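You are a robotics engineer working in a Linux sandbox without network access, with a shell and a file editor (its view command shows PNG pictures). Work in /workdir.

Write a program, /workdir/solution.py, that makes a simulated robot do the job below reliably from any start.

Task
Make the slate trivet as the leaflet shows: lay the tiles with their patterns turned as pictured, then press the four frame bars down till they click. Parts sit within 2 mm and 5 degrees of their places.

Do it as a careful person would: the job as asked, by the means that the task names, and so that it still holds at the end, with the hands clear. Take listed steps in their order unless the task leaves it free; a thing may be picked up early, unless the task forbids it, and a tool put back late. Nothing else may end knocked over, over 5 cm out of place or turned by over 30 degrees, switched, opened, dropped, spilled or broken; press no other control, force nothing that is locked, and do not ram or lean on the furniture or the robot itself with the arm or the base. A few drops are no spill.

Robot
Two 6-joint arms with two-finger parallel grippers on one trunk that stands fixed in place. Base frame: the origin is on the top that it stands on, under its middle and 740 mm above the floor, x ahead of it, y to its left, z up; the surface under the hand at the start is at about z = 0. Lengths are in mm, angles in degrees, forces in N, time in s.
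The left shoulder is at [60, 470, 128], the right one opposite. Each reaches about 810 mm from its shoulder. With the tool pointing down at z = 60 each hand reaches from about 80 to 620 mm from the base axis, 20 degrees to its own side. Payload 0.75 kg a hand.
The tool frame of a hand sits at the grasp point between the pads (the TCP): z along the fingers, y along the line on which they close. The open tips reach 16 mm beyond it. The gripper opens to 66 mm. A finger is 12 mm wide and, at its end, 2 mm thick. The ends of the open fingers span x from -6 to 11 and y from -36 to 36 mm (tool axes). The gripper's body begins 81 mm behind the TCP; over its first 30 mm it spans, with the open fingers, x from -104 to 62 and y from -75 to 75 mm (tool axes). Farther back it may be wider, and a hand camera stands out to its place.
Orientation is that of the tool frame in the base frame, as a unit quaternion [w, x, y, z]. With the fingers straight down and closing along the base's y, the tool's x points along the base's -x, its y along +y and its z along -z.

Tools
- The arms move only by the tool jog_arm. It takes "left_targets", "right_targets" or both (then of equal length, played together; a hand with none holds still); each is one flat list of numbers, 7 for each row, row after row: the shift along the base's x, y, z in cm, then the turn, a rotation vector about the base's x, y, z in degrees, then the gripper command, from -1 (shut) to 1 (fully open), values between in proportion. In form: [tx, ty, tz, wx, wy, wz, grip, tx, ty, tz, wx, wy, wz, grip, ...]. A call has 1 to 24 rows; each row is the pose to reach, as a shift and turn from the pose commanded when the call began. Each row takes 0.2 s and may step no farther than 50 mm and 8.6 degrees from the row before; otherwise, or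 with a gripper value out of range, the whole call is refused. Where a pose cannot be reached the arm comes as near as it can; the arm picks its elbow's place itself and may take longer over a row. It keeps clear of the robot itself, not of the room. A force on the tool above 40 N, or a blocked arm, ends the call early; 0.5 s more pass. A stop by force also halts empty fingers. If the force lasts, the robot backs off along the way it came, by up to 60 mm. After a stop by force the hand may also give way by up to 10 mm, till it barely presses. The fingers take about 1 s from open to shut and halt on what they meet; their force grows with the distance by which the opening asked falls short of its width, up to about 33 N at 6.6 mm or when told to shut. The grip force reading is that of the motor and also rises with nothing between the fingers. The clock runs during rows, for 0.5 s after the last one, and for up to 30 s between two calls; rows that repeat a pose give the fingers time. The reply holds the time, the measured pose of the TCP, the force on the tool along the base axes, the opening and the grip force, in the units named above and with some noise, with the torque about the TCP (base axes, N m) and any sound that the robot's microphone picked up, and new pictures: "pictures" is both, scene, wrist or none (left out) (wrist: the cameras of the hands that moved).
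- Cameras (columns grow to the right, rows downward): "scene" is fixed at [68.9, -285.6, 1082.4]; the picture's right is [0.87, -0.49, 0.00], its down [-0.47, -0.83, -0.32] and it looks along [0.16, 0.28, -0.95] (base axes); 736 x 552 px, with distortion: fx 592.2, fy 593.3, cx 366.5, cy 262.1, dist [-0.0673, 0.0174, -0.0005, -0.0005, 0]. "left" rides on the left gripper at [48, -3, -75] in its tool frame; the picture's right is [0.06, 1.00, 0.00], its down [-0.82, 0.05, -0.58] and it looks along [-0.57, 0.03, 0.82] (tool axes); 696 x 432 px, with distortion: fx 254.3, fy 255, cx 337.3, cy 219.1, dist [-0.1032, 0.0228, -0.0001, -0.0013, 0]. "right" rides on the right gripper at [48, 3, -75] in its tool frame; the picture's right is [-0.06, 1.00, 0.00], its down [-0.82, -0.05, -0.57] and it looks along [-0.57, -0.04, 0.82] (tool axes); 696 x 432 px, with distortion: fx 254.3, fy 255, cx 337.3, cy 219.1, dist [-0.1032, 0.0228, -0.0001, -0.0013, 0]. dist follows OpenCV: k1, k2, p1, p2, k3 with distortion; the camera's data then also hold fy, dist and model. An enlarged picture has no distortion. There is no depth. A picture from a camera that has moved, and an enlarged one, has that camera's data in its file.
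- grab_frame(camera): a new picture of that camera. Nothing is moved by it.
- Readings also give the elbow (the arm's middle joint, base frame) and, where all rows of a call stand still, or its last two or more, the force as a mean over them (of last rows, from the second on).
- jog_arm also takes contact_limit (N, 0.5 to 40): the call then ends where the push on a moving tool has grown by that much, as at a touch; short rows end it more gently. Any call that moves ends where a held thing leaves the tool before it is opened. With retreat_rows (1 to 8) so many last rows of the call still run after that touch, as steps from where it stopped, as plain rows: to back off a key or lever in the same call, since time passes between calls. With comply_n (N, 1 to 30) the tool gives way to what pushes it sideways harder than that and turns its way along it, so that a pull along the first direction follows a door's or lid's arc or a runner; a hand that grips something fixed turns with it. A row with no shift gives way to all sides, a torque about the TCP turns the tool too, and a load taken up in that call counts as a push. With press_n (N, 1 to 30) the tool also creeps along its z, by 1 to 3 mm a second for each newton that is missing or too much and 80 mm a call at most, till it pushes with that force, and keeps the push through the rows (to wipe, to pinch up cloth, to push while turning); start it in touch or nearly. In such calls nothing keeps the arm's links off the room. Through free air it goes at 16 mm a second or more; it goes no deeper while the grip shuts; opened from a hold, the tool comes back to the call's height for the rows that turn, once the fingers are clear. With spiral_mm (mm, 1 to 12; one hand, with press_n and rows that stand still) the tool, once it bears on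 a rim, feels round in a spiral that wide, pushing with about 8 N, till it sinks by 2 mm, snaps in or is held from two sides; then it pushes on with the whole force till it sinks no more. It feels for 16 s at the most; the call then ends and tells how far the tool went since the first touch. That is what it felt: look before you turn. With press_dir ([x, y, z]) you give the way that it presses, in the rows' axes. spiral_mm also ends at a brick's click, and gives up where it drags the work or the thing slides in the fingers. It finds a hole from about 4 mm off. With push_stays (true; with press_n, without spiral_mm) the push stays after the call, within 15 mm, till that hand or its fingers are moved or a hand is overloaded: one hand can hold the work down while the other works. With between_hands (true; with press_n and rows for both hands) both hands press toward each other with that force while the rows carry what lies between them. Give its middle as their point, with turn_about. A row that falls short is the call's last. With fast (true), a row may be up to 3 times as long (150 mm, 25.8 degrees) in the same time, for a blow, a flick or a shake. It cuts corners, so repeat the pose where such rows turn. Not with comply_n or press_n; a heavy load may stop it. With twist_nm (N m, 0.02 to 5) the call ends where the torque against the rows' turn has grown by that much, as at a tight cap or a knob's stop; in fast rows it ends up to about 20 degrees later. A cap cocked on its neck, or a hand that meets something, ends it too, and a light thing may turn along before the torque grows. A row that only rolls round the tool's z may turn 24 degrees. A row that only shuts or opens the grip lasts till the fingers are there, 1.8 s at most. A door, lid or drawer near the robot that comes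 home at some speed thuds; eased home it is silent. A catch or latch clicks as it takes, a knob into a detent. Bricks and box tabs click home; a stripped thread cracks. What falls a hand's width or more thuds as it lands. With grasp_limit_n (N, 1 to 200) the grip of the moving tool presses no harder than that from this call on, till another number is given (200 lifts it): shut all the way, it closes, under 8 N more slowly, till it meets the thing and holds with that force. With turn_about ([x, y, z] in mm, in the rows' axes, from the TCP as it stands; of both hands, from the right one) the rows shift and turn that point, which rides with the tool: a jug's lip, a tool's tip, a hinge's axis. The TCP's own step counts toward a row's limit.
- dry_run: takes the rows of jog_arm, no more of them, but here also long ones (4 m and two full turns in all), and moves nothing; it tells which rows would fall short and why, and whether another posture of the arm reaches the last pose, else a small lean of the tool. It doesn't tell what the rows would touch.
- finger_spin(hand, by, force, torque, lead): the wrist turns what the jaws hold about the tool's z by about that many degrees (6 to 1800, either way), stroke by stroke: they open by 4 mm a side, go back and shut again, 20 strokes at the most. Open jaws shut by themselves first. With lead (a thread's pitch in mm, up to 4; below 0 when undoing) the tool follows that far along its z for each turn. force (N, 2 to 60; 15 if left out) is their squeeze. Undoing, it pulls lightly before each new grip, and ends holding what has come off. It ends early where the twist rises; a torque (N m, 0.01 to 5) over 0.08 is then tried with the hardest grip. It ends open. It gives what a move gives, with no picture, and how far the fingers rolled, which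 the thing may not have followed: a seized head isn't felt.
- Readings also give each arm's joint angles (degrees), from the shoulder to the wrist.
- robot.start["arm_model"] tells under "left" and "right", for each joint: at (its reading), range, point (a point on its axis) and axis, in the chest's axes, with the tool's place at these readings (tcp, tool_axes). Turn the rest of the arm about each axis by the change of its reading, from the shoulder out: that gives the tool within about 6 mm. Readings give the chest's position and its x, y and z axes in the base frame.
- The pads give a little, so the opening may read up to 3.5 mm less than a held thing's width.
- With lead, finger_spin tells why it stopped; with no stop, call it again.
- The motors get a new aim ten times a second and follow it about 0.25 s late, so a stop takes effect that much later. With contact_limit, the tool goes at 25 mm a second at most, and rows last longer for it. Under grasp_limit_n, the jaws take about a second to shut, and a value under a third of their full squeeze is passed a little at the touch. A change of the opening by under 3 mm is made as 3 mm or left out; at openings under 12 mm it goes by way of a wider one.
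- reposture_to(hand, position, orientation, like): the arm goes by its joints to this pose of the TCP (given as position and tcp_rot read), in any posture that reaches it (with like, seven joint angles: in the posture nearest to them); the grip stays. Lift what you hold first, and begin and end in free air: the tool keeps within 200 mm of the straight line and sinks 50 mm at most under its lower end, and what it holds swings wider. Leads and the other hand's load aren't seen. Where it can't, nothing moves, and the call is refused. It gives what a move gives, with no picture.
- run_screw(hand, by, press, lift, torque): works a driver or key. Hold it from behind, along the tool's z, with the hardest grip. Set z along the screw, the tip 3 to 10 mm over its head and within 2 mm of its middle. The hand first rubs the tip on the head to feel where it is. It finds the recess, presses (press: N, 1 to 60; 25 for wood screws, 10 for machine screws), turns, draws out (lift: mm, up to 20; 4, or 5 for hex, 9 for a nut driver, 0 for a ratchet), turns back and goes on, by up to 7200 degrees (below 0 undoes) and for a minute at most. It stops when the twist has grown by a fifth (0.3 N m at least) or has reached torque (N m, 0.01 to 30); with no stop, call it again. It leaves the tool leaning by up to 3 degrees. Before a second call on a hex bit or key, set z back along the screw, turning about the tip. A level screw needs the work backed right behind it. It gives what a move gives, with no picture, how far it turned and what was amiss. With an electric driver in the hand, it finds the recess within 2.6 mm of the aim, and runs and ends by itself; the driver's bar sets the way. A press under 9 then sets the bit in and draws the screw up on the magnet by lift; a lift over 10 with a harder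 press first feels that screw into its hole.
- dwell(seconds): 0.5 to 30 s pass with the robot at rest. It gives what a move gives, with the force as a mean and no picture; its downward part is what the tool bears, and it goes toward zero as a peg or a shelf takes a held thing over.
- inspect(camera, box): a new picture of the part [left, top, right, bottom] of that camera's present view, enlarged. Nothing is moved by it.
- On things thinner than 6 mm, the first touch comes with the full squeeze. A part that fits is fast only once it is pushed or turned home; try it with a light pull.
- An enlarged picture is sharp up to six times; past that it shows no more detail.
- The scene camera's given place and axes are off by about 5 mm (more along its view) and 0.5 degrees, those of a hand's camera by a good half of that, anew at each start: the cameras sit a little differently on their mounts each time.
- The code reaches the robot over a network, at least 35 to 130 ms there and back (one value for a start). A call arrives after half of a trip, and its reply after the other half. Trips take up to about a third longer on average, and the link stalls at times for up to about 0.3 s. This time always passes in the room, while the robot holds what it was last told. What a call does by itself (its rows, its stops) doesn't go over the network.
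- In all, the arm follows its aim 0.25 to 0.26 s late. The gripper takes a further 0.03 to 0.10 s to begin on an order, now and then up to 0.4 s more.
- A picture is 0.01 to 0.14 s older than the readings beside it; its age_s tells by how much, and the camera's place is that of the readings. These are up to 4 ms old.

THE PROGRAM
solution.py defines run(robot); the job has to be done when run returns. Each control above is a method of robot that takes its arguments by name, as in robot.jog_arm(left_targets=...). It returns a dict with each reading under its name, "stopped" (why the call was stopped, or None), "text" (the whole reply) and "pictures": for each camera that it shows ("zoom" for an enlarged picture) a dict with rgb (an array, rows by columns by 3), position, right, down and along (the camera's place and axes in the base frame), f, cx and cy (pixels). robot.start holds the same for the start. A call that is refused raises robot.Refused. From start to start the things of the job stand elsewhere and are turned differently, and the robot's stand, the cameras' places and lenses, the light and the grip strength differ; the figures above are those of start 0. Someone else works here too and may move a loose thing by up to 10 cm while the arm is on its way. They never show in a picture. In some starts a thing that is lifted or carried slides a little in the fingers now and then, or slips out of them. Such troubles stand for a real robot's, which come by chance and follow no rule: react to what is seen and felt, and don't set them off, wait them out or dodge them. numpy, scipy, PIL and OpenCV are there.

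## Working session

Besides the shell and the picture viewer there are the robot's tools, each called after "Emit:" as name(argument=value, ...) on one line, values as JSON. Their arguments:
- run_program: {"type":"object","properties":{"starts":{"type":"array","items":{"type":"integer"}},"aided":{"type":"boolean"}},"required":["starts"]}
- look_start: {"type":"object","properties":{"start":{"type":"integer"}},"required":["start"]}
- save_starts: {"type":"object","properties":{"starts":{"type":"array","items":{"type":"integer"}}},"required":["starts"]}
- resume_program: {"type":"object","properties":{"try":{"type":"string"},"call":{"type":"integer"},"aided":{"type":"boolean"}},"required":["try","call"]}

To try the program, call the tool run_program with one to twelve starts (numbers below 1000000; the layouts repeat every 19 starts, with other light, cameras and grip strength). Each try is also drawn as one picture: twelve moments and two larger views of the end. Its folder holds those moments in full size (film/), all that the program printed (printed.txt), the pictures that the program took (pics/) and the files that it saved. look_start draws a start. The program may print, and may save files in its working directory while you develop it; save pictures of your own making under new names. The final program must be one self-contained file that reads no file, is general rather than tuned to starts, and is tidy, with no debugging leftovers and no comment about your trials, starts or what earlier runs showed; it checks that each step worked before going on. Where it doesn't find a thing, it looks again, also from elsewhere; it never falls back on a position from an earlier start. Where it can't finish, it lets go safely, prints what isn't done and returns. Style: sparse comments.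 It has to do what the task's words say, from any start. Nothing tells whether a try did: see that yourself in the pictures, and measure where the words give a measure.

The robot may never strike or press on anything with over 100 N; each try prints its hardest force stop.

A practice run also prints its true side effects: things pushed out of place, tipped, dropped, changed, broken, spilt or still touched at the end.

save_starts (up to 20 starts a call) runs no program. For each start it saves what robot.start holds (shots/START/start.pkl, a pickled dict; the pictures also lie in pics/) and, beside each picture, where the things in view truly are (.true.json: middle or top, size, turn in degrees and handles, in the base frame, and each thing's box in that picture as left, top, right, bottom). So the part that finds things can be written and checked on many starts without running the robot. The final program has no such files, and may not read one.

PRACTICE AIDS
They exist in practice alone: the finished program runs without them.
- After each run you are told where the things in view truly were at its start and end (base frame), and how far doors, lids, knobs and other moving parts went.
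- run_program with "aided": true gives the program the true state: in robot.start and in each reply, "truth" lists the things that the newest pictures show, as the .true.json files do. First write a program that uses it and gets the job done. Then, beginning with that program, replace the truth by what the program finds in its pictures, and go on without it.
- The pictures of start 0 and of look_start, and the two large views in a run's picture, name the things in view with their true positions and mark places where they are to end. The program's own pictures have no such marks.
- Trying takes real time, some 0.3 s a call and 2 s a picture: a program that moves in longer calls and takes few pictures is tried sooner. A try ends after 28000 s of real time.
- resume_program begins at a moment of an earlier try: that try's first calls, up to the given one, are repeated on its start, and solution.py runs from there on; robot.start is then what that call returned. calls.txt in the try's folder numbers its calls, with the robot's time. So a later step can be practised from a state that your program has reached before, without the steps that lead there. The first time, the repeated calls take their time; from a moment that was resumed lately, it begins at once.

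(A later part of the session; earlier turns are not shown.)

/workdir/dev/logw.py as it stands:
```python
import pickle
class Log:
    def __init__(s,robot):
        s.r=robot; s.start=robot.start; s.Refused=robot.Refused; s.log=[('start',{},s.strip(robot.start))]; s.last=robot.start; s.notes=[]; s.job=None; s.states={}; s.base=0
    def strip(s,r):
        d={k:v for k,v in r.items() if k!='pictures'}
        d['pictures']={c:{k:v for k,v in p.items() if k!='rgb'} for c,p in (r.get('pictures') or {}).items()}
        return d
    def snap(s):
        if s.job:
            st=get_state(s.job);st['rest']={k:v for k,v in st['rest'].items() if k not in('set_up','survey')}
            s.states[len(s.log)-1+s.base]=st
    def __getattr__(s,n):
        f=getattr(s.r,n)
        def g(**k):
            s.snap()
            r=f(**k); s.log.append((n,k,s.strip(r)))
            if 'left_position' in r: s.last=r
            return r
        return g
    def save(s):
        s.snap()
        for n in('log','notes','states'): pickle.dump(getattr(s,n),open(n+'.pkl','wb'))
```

```bash
cd /workdir/dev; ls -la; cat mk.sh; wc -l p?.py p? 2>/dev/null
```

```text
total 568
drwxr-xr-x 2 agent agent  4096 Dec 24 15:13 .
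drwxr-xr-x 9 agent agent  4096 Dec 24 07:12 ..
-rw-r--r-- 1 agent agent 15195 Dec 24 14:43 R.py
-rw-r--r-- 1 agent agent   508 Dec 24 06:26 a1.py
-rw-r--r-- 1 agent agent  1815 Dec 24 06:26 a2.py
-rw-r--r-- 1 agent agent  1600 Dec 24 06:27 a3.py
-rw-r--r-- 1 agent agent   838 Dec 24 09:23 bars.py
-rw-r--r-- 1 agent agent   980 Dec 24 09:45 c1.py
-rw-r--r-- 1 agent agent   471 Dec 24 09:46 c2.py
-rw-r--r-- 1 agent agent   763 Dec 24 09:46 c3.py
-rw-r--r-- 1 agent agent   576 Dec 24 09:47 c4.py
-rw-r--r-- 1 agent agent   474 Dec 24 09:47 c5.py
-rw-r--r-- 1 agent agent   546 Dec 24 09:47 c6.py
-rw-r--r-- 1 agent agent  1062 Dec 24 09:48 c7.py
-rw-r--r-- 1 agent agent   471 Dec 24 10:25 c8.py
-rw-r--r-- 1 agent agent  1383 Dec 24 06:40 e1.py
-rw-r--r-- 1 agent agent   410 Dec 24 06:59 e2.py
-rw-r--r-- 1 agent agent  2365 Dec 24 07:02 e3.py
-rw-r--r-- 1 agent agent  8142 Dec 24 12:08 e6.py
-rw-r--r-- 1 agent agent   269 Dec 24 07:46 ed.py
-rw-r--r-- 1 agent agent   710 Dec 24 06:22 f1.py
-rw-r--r-- 1 agent agent  2446 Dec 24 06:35 f2.py
-rw-r--r-- 1 agent agent  2474 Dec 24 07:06 f3.py
-rw-r--r-- 1 agent agent  1173 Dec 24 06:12 g0.py
-rw-r--r-- 1 agent agent  4690 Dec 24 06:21 g1.py
-rw-r--r-- 1 agent agent  1437 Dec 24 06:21 g2.py
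-rw-r--r-- 1 agent agent  3668 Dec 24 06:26 g3.py
-rw-r--r-- 1 agent agent  1247 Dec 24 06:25 g4.py
-rw-r--r-- 1 agent agent  1782 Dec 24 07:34 lib.py
-rw-r--r-- 1 agent agent   431 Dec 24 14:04 lk.py
-rw-r--r-- 1 agent agent   968 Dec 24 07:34 logw.py
-rw-r--r-- 1 agent agent   146 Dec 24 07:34 mk.sh
-rw-r--r-- 1 agent agent  1912 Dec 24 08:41 p1.py
-rw-r--r-- 1 agent agent  8594 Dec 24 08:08 p2.py
-rw-r--r-- 1 agent agent  4873 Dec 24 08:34 p3.py
-rw-r--r-- 1 agent agent 11361 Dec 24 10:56 p4.py
-rw-r--r-- 1 agent agent 14029 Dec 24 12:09 p5.py
-rw-r--r-- 1 agent agent 11485 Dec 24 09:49 p5_v4.py
-rw-r--r-- 1 agent agent 12492 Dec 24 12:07 p5_v5.py
-rw-r--r-- 1 agent agent  7250 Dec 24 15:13 p6.py
-rw-r--r-- 1 agent agent  7024 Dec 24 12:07 p6_v5.py
-rw-r--r-- 1 agent agent  7159 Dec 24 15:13 p6_v6.py
-rw-r--r-- 1 agent agent 38317 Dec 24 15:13 p7.py
-rw-r--r-- 1 agent agent 29878 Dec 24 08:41 p7_old.py
-rw-r--r-- 1 agent agent 34408 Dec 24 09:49 p7_v4.py
-rw-r--r-- 1 agent agent 35916 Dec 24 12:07 p7_v5.py
-rw-r--r-- 1 agent agent 37405 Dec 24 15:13 p7_v6.py
-rw-r--r-- 1 agent agent  1802 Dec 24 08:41 pl.py
-rw-r--r-- 1 agent agent   801 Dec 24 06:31 plot.py
-rw-r--r-- 1 agent agent   312 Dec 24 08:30 q1.py
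-rw-r--r-- 1 agent agent   868 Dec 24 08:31 q2.py
-rw-r--r-- 1 agent agent  1360 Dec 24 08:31 q3.py
-rw-r--r-- 1 agent agent   871 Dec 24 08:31 q4.py
-rw-r--r-- 1 agent agent   755 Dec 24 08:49 q5.py
-rw-r--r-- 1 agent agent  1312 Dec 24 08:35 q6.py
-rw-r--r-- 1 agent agent   230 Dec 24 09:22 q7.py
-rw-r--r-- 1 agent agent   587 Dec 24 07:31 replay.py
-rw-r--r-- 1 agent agent   246 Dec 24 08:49 res.py
-rw-r--r-- 1 agent agent  1190 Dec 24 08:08 s1.py
-rw-r--r-- 1 agent agent  1488 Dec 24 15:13 state.py
-rw-r--r-- 1 agent agent   711 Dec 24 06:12 t1.py
-rw-r--r-- 1 agent agent   844 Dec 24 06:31 t2.py
-rw-r--r-- 1 agent agent   791 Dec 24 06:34 t3.py
-rw-r--r-- 1 agent agent  1756 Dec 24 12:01 tx.py
-rw-r--r-- 1 agent agent  1932 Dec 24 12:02 tx2.py
-rw-r--r-- 1 agent agent   260 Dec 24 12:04 tx3.py
-rw-r--r-- 1 agent agent  1152 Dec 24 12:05 tx4.py
-rw-r--r-- 1 agent agent   722 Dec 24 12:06 tx5.py
-rw-r--r-- 1 agent agent  1374 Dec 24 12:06 tx6.py
-rw-r--r-- 1 agent agent   583 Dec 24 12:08 tx7.py
-rw-r--r-- 1 agent agent   387 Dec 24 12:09 tx8.py
-rw-r--r-- 1 agent agent  1150 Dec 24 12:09 tx9.py
-rw-r--r-- 1 agent agent  1369 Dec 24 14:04 ty1.py
-rw-r--r-- 1 agent agent   867 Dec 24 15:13 ty2.py
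-rw-r--r-- 1 agent agent  1161 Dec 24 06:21 util.py
-rw-r--r-- 1 agent agent  1207 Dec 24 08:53 wrap.py
-rw-r--r-- 1 agent agent  1502 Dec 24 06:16 x0.py
-rw-r--r-- 1 agent agent  2785 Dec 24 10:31 x1.py
-rw-r--r-- 1 agent agent   422 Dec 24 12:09 x2.py
-rw-r--r-- 1 agent agent  3858 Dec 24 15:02 x3.py
cd /workdir/dev; cat p1.py p2.py p3.py p4.py p5.py p6.py p7.py logw.py state.py $@ wrap.py > ../solution.py; python3 -m py_compile ../solution.py
   80 p1.py
  162 p2.py
  107 p3.py
  236 p4.py
  282 p5.py
  149 p6.py
  753 p7.py
   31 pl.py
 1800 total
```

```bash
cd /workdir/dev; cat p1.py p2.py p3.py p4.py
```

```text
"""Lays the tiles of the slate trivet and presses its frame bars home.

Every part is found in pictures by fitting its edges. The hand cameras measure the
part and the base together, so that the soft arms' errors drop out.
"""
import itertools
from collections import Counter, namedtuple

import cv2
import numpy as np
from scipy.spatial.transform import Rotation

X, Y, Z = np.eye(3)


# ---------------------------------------------------------------- poses

def pose(turn=(0, 0, 0), shift=(0, 0, 0)):
    """4x4 pose from a rotation vector in degrees and a shift in mm."""
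    T = np.eye(4)
    T[:3, :3] = cv2.Rodrigues(np.radians(np.asarray(turn, float)))[0]
    T[:3, 3] = shift
    return T


def shifted(x=0.0, y=0.0, z=0.0):
    return pose(shift=(x, y, z))


def frame(axes, origin):
    """The pose whose x, y and z axes are nearest to those given."""
    u, _, vt = np.linalg.svd(np.array(axes, float).T)
    T = pose(shift=origin)
    T[:3, :3] = u @ vt
    return T


def inv(T):
    U = np.eye(4)
    U[:3, :3] = T[:3, :3].T
    U[:3, 3] = -T[:3, :3].T @ T[:3, 3]
    return U


def apply(T, points):
    return np.asarray(points, float) @ T[:3, :3].T + T[:3, 3]


def turn_of(T):
    return Rotation.from_matrix(T[:3, :3]).as_rotvec(degrees=True)


def gap(A, B):
    """Turn and shift, in the common frame's axes, that lead from pose A to pose B."""
    return turn_of(B[:3, :3] @ A[:3, :3].T), B[:3, 3] - A[:3, 3]


def about(point, turn, shift=(0, 0, 0)):
    return pose(shift=np.add(point, shift)) @ pose(turn) @ pose(shift=np.negative(point))


def heading(T):
    return np.degrees(np.arctan2(T[1, 0], T[0, 0]))


def lean(T):
    return np.degrees(np.arccos(np.clip(T[2, 2], -1, 1)))


def wrap(angle, period=360.0):
    return (angle + period / 2) % period - period / 2


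def length(v):
    return np.linalg.norm(v, axis=-1)


def unit(v):
    return v / (length(v)[..., None] + 1e-12)


# ---------------------------------------------------------------- edge fitting

class View:
    """One picture with its lens; `given` is the camera's pose as the robot reports it."""

    def __init__(self, picture):
        self.rgb = cv2.GaussianBlur(picture["rgb"].astype(np.float32), (0, 0), 0.7)
        self.size = np.array(self.rgb.shape[1::-1])
        self.focal = np.array([picture["f"], picture.get("fy", picture["f"])])
        self.centre = np.array([picture["cx"], picture["cy"]])
        self.dist = picture.get("dist")
        self.given = frame([picture[k] for k in ("right", "down", "along")], picture["position"])
        self.pose, self.q = self.given, None
        self.clear = np.ones(self.rgb.shape[:2], np.uint8)

    def pixels(self, points):
        xy = np.clip(points[..., :2] / np.maximum(points[..., 2:], 1.0), -20, 20)
        if self.dist is not None:
            k1, k2, p1, p2, k3 = self.dist
            x, y = xy[..., 0], xy[..., 1]
            r = x * x + y * y
            g = 1 + r * (k1 + r * (k2 + r * k3))
            xy = np.stack([x * g + 2 * p1 * x * y + p2 * (r + 2 * x * x),
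                           y * g + 2 * p2 * x * y + p1 * (r + 2 * y * y)], -1)
        return np.clip(xy * self.focal + self.centre, -2e4, 2e4)

    def colours(self, uv):
        maps = uv.reshape(len(uv), -1, 2).astype(np.float32)
        out = cv2.remap(self.rgb, maps, None, cv2.INTER_LINEAR, borderMode=cv2.BORDER_REPLICATE)
        return out.reshape(*uv.shape[:-1], 3)

    def shows(self, uv):
        inside = ((uv > 2) & (uv < self.size - 3)).all(-1)
        at = np.clip(np.rint(uv), 0, self.size - 1).astype(int)
        return inside & (self.clear[at[..., 1], at[..., 0]] > 0)

    def cover(self, points, margin):
        """Marks the outline of these points (camera frame), grown by margin px, as hidden."""
        hull = cv2.convexHull(np.rint(self.pixels(points)).astype(np.int32))
        cv2.fillConvexPoly(self.clear, hull, 0)
        cv2.polylines(self.clear, [hull], True, 0, max(1, int(2 * margin)))

    def flat(self, xs, ys, z):
        """The plane at height z as seen from above: its colours, and where it shows."""
        grid = np.stack([*np.meshgrid(xs, ys, indexing="ij"), np.full((len(xs), len(ys)), z)], -1)
        points = apply(inv(self.pose), grid)
        uv = self.pixels(points)
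        return self.colours(uv), self.shows(uv) & (points[..., 2] > 0.4 * length(points))


ANY, DARK, LIGHT = np.zeros(3), np.full(3, -0.58), np.full(3, 0.58)
WHITE, WOOD = np.array([0.0, 0.35, 0.94]), np.array([0.9, -0.3, -0.3])


def edge(a, b, outward, step, colour=ANY, weight=1.0, plain=False):
    """Short pieces of the line a-b, with the colour's step inward and whether the inside is plain."""
    a, b = np.asarray(a, float), np.asarray(b, float)
    n = max(1, int(round(length(b - a) / step)))
    middles = a + (np.arange(n)[:, None] + 0.5) / n * (b - a)
    rest = np.r_[0.45 * (b - a) / n, outward, colour, weight, plain]
    return np.hstack([middles, np.tile(rest, (n, 1))])


def unhidden(points, boxes):
    """Which points the camera sees past the boxes, each given as (pose, size) in its frame."""
    seen = np.ones(len(points), bool)
    for T, size in boxes:
        start = inv(T)[:3, 3]
        ray = apply(inv(T), points - 0.5 * unit(points)) - start
        ray[abs(ray) < 1e-9] = 1e-9
        half = size / 2 + 0.6 * (X + Y)
        a, b = (-half - start) / ray, (half - start) / ray
        near, far = np.minimum(a, b).max(1), np.maximum(a, b).min(1)
        seen &= ~((near < far) & (near < 1) & (far > 0))
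    return seen


def edge_peaks(view, middle, span, normal, colour, plain, reach, count):
    """Offsets along each normal, and strengths, of the sharpest colour steps within reach."""
    offsets = np.arange(-np.ceil(reach.max()) - 2, np.ceil(reach.max()) + 2.1)
    line = middle[:, None] + offsets[:, None] * normal[:, None]
    strip = line[:, None] + np.linspace(-1, 1, 7)[:, None, None] * span[:, None, None]
    profile = view.colours(strip).mean(1)
    step = profile[:, :-2] - profile[:, 2:]
    signed = (step * colour[:, None]).sum(2)
    slope = np.where(colour.any(1)[:, None], signed, length(step))
    level = profile[:, 1:-1].mean(2)
    slope = slope * (130 / (level + 30)) ** 0.5
    a, b, c = slope[:, :-2], slope[:, 1:-1], slope[:, 2:]
    where = offsets[2:-2] + 0.5 * (a - c) / np.minimum(a - 2 * b + c, -1e-6)
    peak = (b >= a) & (b > c) & (abs(where) <= reach[:, None]) & view.shows(line[:, 2:-2])
    height = np.where(peak, np.maximum(b - 4, 0), 0)
    best = np.argsort(-height, 1)[:, :count]
    height = np.take_along_axis(height, best, 1)
    where = np.clip(np.take_along_axis(where, best, 1), -999, 999)
    spots = middle[:, None, None] + (where[..., None] - (3, 7, 11))[..., None] * normal[:, None, None]
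    inside = view.colours(spots[:, None] + np.linspace(-1, 1, 3)[:, None, None, None] * span[:, None, None, None]).mean(1)
    patchy = length(inside[:, :, 1:] - inside[:, :, :1]).max(2) * plain[:, None]
    return where, height / (height + 14) * (0.35 + 0.65 / (1 + (patchy / 20) ** 4))


class Fit:
    """A fitted pose, the share of its edges that the picture bears out, and its spread."""

    def __init__(self, T, support=0.0, pieces=0, spread=None, score=0.0):
        self.T, self.support, self.pieces, self.score = T, support, pieces, score
        self.spread = np.full(6, 99.0) if spread is None else spread


def fit(view, T, model, doubt, pivot=(0, 0, 0), boxes=(), tries=150):
    """Fits a model's pose T in the camera frame, starting from many guesses at once.

    model(eye) gives the edges seen from eye. doubt is the spread of T: turns about the
    pivot and shifts, in the model's axes. boxes (camera frame) may hide edges.
    """
    doubt = np.asarray(doubt, float)
    rng = np.random.default_rng(0)
    moved, result = np.zeros(6), Fit(T)
    for scale, starts in ((1.0, tries), (0.25, tries // 4), (0.0, 1)):
        now = T @ about(pivot, moved[:3], moved[3:])
        pieces = model(inv(now)[:3, 3])
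        points = apply(now, pieces[:, :3])
        middle = view.pixels(points)
        span = view.pixels(apply(now, pieces[:, :3] + pieces[:, 3:6])) - middle
        keep = (points[:, 2] > 25) & (length(span) > 0.8) & unhidden(points, boxes)
        keep &= view.shows(middle + span) & view.shows(middle - span)
        if keep.sum() < 8:
            return Fit(now)
        pieces, middle, span = pieces[keep], middle[keep], span[keep]
        normal = unit(span) @ np.array([[0.0, 1.0], [-1.0, 0.0]])
        outward = view.pixels(apply(now, pieces[:, :3] + 0.5 * pieces[:, 6:9])) - middle
        normal *= np.where((normal * outward).sum(1) < 0, -1, 1)[:, None]
        J = np.stack([((view.pixels(apply(T @ about(pivot, d[:3], d[3:]), pieces[:, :3])) - middle)
                       * normal).sum(1) / 0.01 for d in moved + 0.01 * np.eye(6)], 1)
        sway = np.minimum(scale * length(J * doubt), 28.0)
        where, strength = edge_peaks(view, middle, span, normal, pieces[:, 9:12], pieces[:, 13],
                                     2.5 * sway + 3.0, 6 if scale else 2)
        weight = pieces[:, 12]
        guesses = rng.normal(size=(starts, 6)) * doubt * scale
        guesses[0] = 0
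        widths = np.geomspace(np.full(len(J), 0.8), 0.8 + 0.45 * sway, 12 if scale else 5)[::-1]
        for width in widths:
            miss = where - (guesses @ J.T)[..., None]
            near = strength * np.exp(-0.5 * (miss / width[:, None]) ** 2)
            share = near / (near.sum(2, keepdims=True) + 0.15)
            trust = share.sum(2) * weight / width ** 2
            pull = (share * miss).sum(2) * weight / width ** 2
            stiffness = np.einsum("sn,ni,nj->sij", trust, J, J, optimize=True) + np.diag(doubt ** -2.0)
            push = pull @ J - (guesses + moved) / doubt ** 2
            guesses = guesses + np.linalg.solve(stiffness, push[..., None])[..., 0]
        miss = where - (guesses @ J.T)[..., None]
        near = (strength * np.exp(-0.5 * (miss / (1.0 + 0.04 * sway[:, None])) ** 2)).max(2)
        scores = (np.log1p(near / 0.15) - 0.7) @ weight - 0.5 * (((guesses + moved) / doubt) ** 2).sum(1)
        best = scores.argmax()
        moved = moved + guesses[best]
        result = Fit(T @ about(pivot, moved[:3], moved[3:]),
                     (near[best] > 0.15) @ weight / weight.sum(), len(J),
                     np.sqrt(np.diag(np.linalg.inv(stiffness[best]))), scores[best])
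        result.dbg = (pieces, middle, normal, where, strength, miss[best], near[best])  # DEV
    return result



# ---------------------------------------------------------------- the things
# World frame: origin in the middle of the base's top face, x away from the robot, z up.
# Hand frame: origin between the fingertips, z up the fingers, y along the jaws, camera at -x.

PITCH, RIB_WIDTH, RIB_TOP = 52.0, 2.45, 3.0
BASE = np.array([193.0, 245.0])
MAT_TOP, TABLE_TOP = -10.0, -22.0
MAT = np.array([(-187.0, -364.0), (112.0, 364.0)])
PEG_RADIUS, PEG_TOP, HOLE_RADIUS = 3.5, 11.0, 3.8
PEGS = {"short": (50.6, 114.4), "long": (88.45, 86.0)}
HOLES = {"short": 50.6, "long": 86.0}
TILE = np.array([48.0, 48.0, 10.0])
SIZES = {"sun": TILE, "rust": TILE, "gray": TILE, "corner": TILE,
         "short": np.array([157.0, 17.0, 12.0]), "long": np.array([243.0, 17.0, 12.0])}
SIGNS = list(itertools.product((-1, 1), repeat=2))
CORNERS = np.array(list(itertools.product((-0.5, 0.5), repeat=3)))
PEG_FEET = np.array([(a * x, b * y, 0.0) for x, y in PEGS.values() for a, b in SIGNS])


def base_edges(eye):
    found = []
    for axis, (n, m) in enumerate(((3, 4), (4, 3))):
        u, v = np.eye(3)[axis], np.eye(3)[1 - axis]
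        for i, j, s in itertools.product(range(n + 1), range(m), (-1, 1)):
            across = (i - n / 2) * PITCH + s * RIB_WIDTH / 2
            c = u * across + v * (j - (m - 1) / 2) * PITCH + Z * RIB_TOP
            facing = (eye[axis] - across) * s > 0
            found.append(edge(c - 21 * v, c + 21 * v, s * u, 10, WHITE, 0.5 if facing else 1.0))
        for s in (-1, 1):
            c, half = s * u * BASE[axis] / 2, BASE[1 - axis] / 2 - 28
            if (eye - c) @ u * s < 0:
                found.append(edge(c - half * v, c + half * v, s * u, 10, WOOD))
    for foot, s in itertools.product(PEG_FEET, (-1, 1)):
        side = s * unit(np.cross(Z, eye - foot))
        c = foot + side * PEG_RADIUS
        found.append(edge(c + Z, c + 7 * Z, side, 3, DARK))
    return np.vstack(found)


def polygon(corners, colour, step):
    corners = np.asarray(corners, float)
    return np.vstack([edge(a, b, unit(np.cross(b - a, Z)), step, colour)
                      for a, b in zip(corners, np.roll(corners, -1, 0))])


def arc(centre, radius, angles):
    return [np.add(centre, (radius * np.cos(a), radius * np.sin(a), 0)) for a in np.radians(angles)]


# The patterns end just short of the sides named with them, and stand in for those sides.
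PATTERNS = {"sun": (polygon(arc((23.2, 0, 5.3), 17.15, np.linspace(90, 270, 9)), DARK, 6), X),
            "corner": (polygon([(23.4, 23.4, 5.4), (-23.45, 23.4, 5.4), (23.4, -23.45, 5.4)], LIGHT, 6), X + Y)}


def part_edges(kind, eye):
    half, found, bordered = SIZES[kind] / 2, [], ANY
    if kind in PATTERNS:
        pattern, bordered = PATTERNS[kind]
        found.append(pattern)
    for axis, (a, b) in itertools.product(range(3), SIGNS):
        along, u, v = np.eye(3)[axis], a * np.eye(3)[(axis + 1) % 3], b * np.eye(3)[(axis + 2) % 3]
        c = (u + v) * half
        top = c[2] * eye[2] > 0
        if max(unit(eye - c) @ u, unit(eye - c) @ v) > 0.02 and not (top and c @ bordered > 0):
            reach = along * (half - 1.5)
            found.append(edge(c - reach, c + reach, u + v, 5 + half[axis] / 20, ANY,
                              1.0 if top else 0.35, top and kind not in HOLES))
    if kind in HOLES and abs(unit(eye)[2]) > 0.3:
        for s in (-1, 1):
            centre = s * HOLES[kind], 0, np.sign(eye[2]) * half[2]
            found.append(polygon(arc(centre, HOLE_RADIUS * 1.05, range(0, 360, 45)), DARK, 9))
    return np.vstack(found)


def trivet_edges(laid, eye):
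    found = [base_edges(eye)]
    for part in laid:
        pieces = part_edges(part.kind, apply(inv(part.T), eye))
        pieces = pieces[pieces[:, 12] == 1]
        pieces[:, :9] = (pieces[:, :9].reshape(-1, 3) @ part.T[:3, :3].T).reshape(-1, 9)
        pieces[:, :3] += part.T[:3, 3]
        pieces[:, 12] = 0.4
        found.append(pieces)
    return np.vstack(found)


def finger_edges(opening):
    found = []
    for s in (-1, 1):
        far, near = np.array([5.03, s * opening / 2, 0]), np.array([-5.03, s * opening / 2, 0])
        outer = near + s * 1.1 * Y
        up_far, up_outer = np.array([0.263, s * 0.051, 1]), np.array([-0.208, s * 0.415, 1])
        found += [edge(near + 0.8 * X, far - 0.8 * X, -Z, 2.4, DARK, 2.0),
                  edge(far + up_far, far + 16 * up_far, X, 3, DARK),
                  edge(outer + up_outer, outer + 19 * up_outer, -X - Z, 3, DARK)]
    return np.vstack(found)


BLADE = np.array([(-5, 0, 0), (5, 0, 0), (-5, 1.2, 0), (5, 1.2, 0),
                  (-17, 25, 57), (-17, 3, 57), (20, 2.8, 56), (20, 25, 56)], float)
KNUCKLE = np.array([(-19, 6, 58), (-21, 38, 59), (-8, 60, 76), (20, 2.8, 56), (18, 4, 85), (18, 60, 85)])


def finger_shapes(opening):
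    return [(shape + Y * opening / 2) * (1, s, 1) for shape in (BLADE, KNUCKLE) for s in (-1, 1)]


# ---------------------------------------------------------------- the arms

class Trouble(Exception):
    """A step did not work out as it should."""


JOINTS = [0, 1, 3, 4, 5, 6]
PLAY = np.array([0.12, 0.6, 0.35, 0.15, 0.2, 0.15])
STIFFNESS = np.array([1.0, 3.5, 2.5, 1.5, 2.5, 1.0])  # N m per degree
TIP = shifted(3.5, 0, 16) @ pose((0, 180, 0))
OPEN = 66.0
# Spread of an arm's unknowns: joint zeros, sag, hand mount, and the robot's pose in the world.
ARM_DOUBT = np.r_[[2.5] * 6, 0.3, 0.3, [0.4] * 3, [1.0] * 3, 0.05, 0.05, 2.0, 30, 30, 1.0]


class Arm:
    """One arm, moved in the world frame through a model that its camera keeps calibrated."""

    def __init__(self, robot, side):
        self.robot, self.side = robot, side
        self.sign = 1 if side == "left" else -1
        model = robot.start["arm_model"][side]
        chest = np.array(robot.start["chest position"])
        self.zero = np.array(model["at"], float)[JOINTS]
        self.limits = np.array(model["range"], float)[JOINTS]
        self.pivots = np.array(model["point"])[JOINTS] + chest
        self.axes = unit(np.array(model["axis"])[JOINTS])
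        self.tool = frame(model["tool_axes"], model["tcp"] + chest)
        self.stand, self.errors, self.sightings = np.eye(4), np.zeros(len(ARM_DOUBT)), []
        self.rest, self.sounds, self.strains = shifted(270, self.sign * 430, 220), Counter(), {}
        self.read(robot.start)
        self.aim, self.slack, self.bias, self.grip = self.q, np.zeros(6), np.zeros(6), OPEN
        self.mount = inv(self.chain(self.q)[0]) @ View(robot.start["pictures"][side]).given
        self.eye = inv(TIP) @ self.mount

    def chain(self, q):
        """The tool's pose and each joint's pivot and axis, in the robot's frame."""
        T, pivots, axes = np.eye(4), [], []
        for pivot, axis, angle in zip(self.pivots, self.axes, q - self.zero):
            pivots.append(apply(T, pivot))
            axes.append(T[:3, :3] @ axis)
            link = pose(axis * angle)
            link[:3, 3] = pivot - link[:3, :3] @ pivot
            T = T @ link
        return T @ self.tool, np.array(pivots), np.array(axes)

    def jacobian(self, q):
        T, pivots, axes = self.chain(q)
        return T, np.vstack([axes.T, np.radians(np.cross(axes, T[:3, 3] - pivots)).T])

    def placed(self, errors=None):
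        """The robot's frame in the world."""
        errors = self.errors if errors is None else errors
        return pose(errors[14:17], errors[17:]) @ self.stand

    def shoulder(self):
        return apply(self.placed(), self.pivots[1])

    def hand(self, q=None, errors=None):
        q = self.q if q is None else q
        errors = self.errors if errors is None else errors
        upper, fore = np.sin(np.radians(q[1] + 11)), np.cos(np.radians(q[1] + q[2] - 90))
        true = q + errors[:6] + np.r_[0, errors[6] * (upper + fore), errors[7] * fore, 0, 0, 0]
        return self.placed(errors) @ self.chain(true)[0] @ TIP @ pose(errors[8:11], errors[11:14])

    def joints_for(self, tool, q):
        """The joint readings, near q, at which the robot reports this tool pose."""
        for _ in range(4):
            T, J = self.jacobian(q)
            J = J / np.repeat([0.06, 0.04], 3)[:, None]
            miss = np.r_[gap(T, tool)] / np.repeat([0.06, 0.04], 3)
            q = q + np.linalg.solve(J.T @ J + 10 * np.eye(6), J.T @ miss)
        return q

    def read(self, reply):
        w, *xyz = reply[self.side + "_tcp_rot"]
        tool = frame(Rotation.from_quat([*xyz, w]).as_matrix().T, reply[self.side + "_position"])
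        self.q = self.joints_for(tool, np.array(reply[self.side + "_joint angles"], float)[JOINTS])
        self.opening = reply[self.side + "_grip_width"]
        self.force = np.array(reply[self.side + "_force"])
        self.sounds.update(sound for sound in ("snap", "click", "pop") if sound in str(reply.get("heard")))

    def solve(self, T, q=None):
        """Joints that put the hand at T, or None if it is out of reach."""
        robot = self.placed()
        if q is None:
            out = apply(inv(robot), apply(T, 200 * Z)) - self.pivots[1]
            bearing = -self.sign * np.degrees(np.arctan2(out[1], out[0]))
            q = np.array([bearing, 20, 80, 0, 80, wrap(bearing + self.sign * heading(T))])
        for _ in range(25):
            turn, shift = gap(self.hand(q), T)
            if length(turn) < 0.01 and length(shift) < 0.03:
                inside = (q > self.limits[:, 0] + 6) & (q < self.limits[:, 1] - 6)
                return q if inside.all() and q[2] > 30 else None
            J = self.jacobian(q + self.errors[:6])[1]
            tip = robot[:3, :3].T @ (shift + np.cross(np.radians(turn), T[:3, :3] @ TIP[:3, 3]))
            step = np.linalg.solve(J.T @ J + 1e-3 * np.eye(6), J.T @ np.r_[turn @ robot[:3, :3], tip])
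            q = q + step * min(1, 20 / abs(step).max())
        return None

    def line(self, start, end, step=25.0):
        """Joints along the straight way between two postures."""
        a, b = self.hand(start)[:3, 3], self.hand(end)[:3, 3]
        count = int(max(length(b - a) / step, abs(end - start).max() / 6)) + 1
        way = []
        for t in np.arange(1, count) / count:
            q = start + t * (end - start)
            T = self.hand(q)
            T[:3, 3] = a + t * (b - a)
            straight = self.solve(T, q)
            way.append(q if straight is None else straight)
        return way + [end]

    def send(self, aims):
        """Commands these joints, a row or more each."""
        rows, last = [], self.aim
        for aim in aims:
            turn, shift = gap(self.chain(last)[0], self.chain(aim)[0])
            count = int(max(length(turn) / 8, length(shift) / 45)) + 1
            rows += list(np.linspace(last, aim, count + 1)[1:])
            last = aim
        for first in range(0, len(rows), 20):
            start, targets = self.chain(self.aim)[0], []
            for aim in rows[first:first + 20]:
                turn, shift = gap(start, self.chain(aim)[0])
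                targets += [*(shift / 10), *turn, self.grip / 33 - 1]
            reply = self.robot.jog_arm(**{self.side + "_targets": [float(v) for v in targets]})
            self.aim = aim
            self.read(reply)
            if reply["stopped"]:
                self.aim, self.slack, self.bias = self.q, np.zeros(6), np.zeros(6)
                raise Trouble(f"the {self.side} arm was stopped: {reply['stopped']}")

    def follow(self, way, touching=False):
        """Runs through these joints, leading each by its friction. In free air it ends unloaded."""
        last, aims = self.aim - self.bias - self.slack if touching else self.q, []
        if not touching:
            self.bias = self.aim - self.q - self.slack
        for q in way:
            self.slack = np.clip(self.slack + 4 * (q - last), -PLAY, PLAY)
            aims.append(q + self.bias + self.slack)
            last = q
        aims += [aims[-1]] * 2
        if not touching:
            aims.append(aims[-1] - self.slack)
            self.slack = np.zeros(6)
        self.send(aims)
        if not touching:
            self.bias = self.aim - self.q

    def goal(self, T):
        q = self.solve(T, self.q)
        q = self.solve(T) if q is None else q
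        if q is None:
            raise Trouble("a pose is out of reach")
        return q

    def go(self, T, within=3.0, rounds=4, step=20.0):
        """Moves the hand straight to T and corrects until it is within so many mm (or mm per axis)."""
        goal = self.goal(T)
        for _ in range(rounds):
            self.follow(self.line(self.q, goal, step))
            turn, shift = gap(self.hand(), T)
            if (abs(shift) < within).all() and length(turn) < 0.7 * np.max(within) or length(self.force) > 7.5:
                break

    def push(self, T, force=(0, 0, 0), steps=3):
        """Aims at T against what the hand touches, and so far past it that the soft joints give this force."""
        goal, last = self.goal(T), self.aim - self.bias - self.slack
        _, pivots, axes = self.chain(goal)
        into = inv(self.placed())
        torques = np.cross(axes, apply(into, T[:3, 3]) - pivots) @ into[:3, :3] @ force / 1000
        self.follow(np.linspace(last, goal + torques / STIFFNESS, steps + 1)[1:], touching=True)

    def ease(self, T):
        """Moves on to T, making up for the error so far, and leaves the joints loaded as they are."""
        self.bias = self.aim - self.q - self.slack
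        self.push(T)

    def feel(self):
        """Presses down lightly and feels round in a spiral until the held part sinks."""
        rows = {self.side + "_targets": [0, 0, 0, 0, 0, 0, self.grip / 33 - 1] * 6}
        self.read(self.robot.jog_arm(**rows, press_n=2, press_dir=[0, 0, -1], spiral_mm=4))
        self.aim, self.slack, self.bias = self.q, np.zeros(6), np.zeros(6)

    def relax(self):
        self.slack = np.zeros(6)
        self.send(np.linspace(self.aim, self.q + self.bias, 3)[1:])

    def set_grip(self, opening):
        self.grip = float(np.clip(opening, 0, OPEN))
        self.send([self.aim] * 3)

    def look(self, box=None):
        """A picture from the hand's camera; its `pose` is the camera's place in the world."""
        if box is None:
            picture = self.robot.grab_frame(camera=self.side)["pictures"][self.side]
        else:
            picture = self.robot.inspect(camera=self.side, box=[int(v) for v in box])["pictures"]["zoom"]
        view = View(picture)
        self.q = view.q = self.joints_for(view.given @ inv(self.mount), self.q)
        view.pose = self.hand() @ self.eye
        for finger in finger_shapes(self.opening):
            view.cover(apply(inv(self.eye), finger), 0.012 * view.focal[0])
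        return view

    def find_fingers(self):
        """Measures where the camera really sits from the open fingertips."""
        view = self.look((200, 110, 480, 284))
        view.clear[:] = 1
        found = fit(view, inv(self.mount) @ TIP, lambda eye: finger_edges(self.opening),
                    [0.3, 0.3, 0.3, 3.5, 3.5, 3.5], tries=600)
        say("fingers", self.side, found.support, inv(found.T)[:3, 3])  # DEV
        if found.support > 0.85:
            self.eye = inv(found.T)
        return found.support > 0.85

    def learn(self, view, base):
        """Refines the arm's model from a fit of the base in one of its pictures."""
        self.sightings = self.sightings[:4] + self.sightings[4:][-9:]
        noise = np.hypot(base.spread / 2, np.repeat([0.12, 0.35], 3))
        self.sightings.append((view.q, inv(base.T) @ inv(self.eye), noise))

        def misses(errors):
            return np.concatenate([np.r_[gap(self.hand(q, errors), seen)] / noise
                                   for q, seen, noise in self.sightings])

        for _ in range(3 if len(self.sightings) < 5 else 1):
            miss = misses(self.errors)
            J = np.stack([misses(self.errors + d) - miss for d in np.diag(ARM_DOUBT * 1e-3)], 1) / 1e-3
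            weight = 1 / (1 + (miss / 3) ** 2) if len(self.sightings) > 4 else np.ones(len(miss))
            self.errors = self.errors - ARM_DOUBT * np.linalg.solve(
                (J.T * weight) @ J + np.eye(J.shape[1]), (J.T * weight) @ miss + self.errors / ARM_DOUBT)
        view.pose, self.strains = self.hand(view.q) @ self.eye, {}
```

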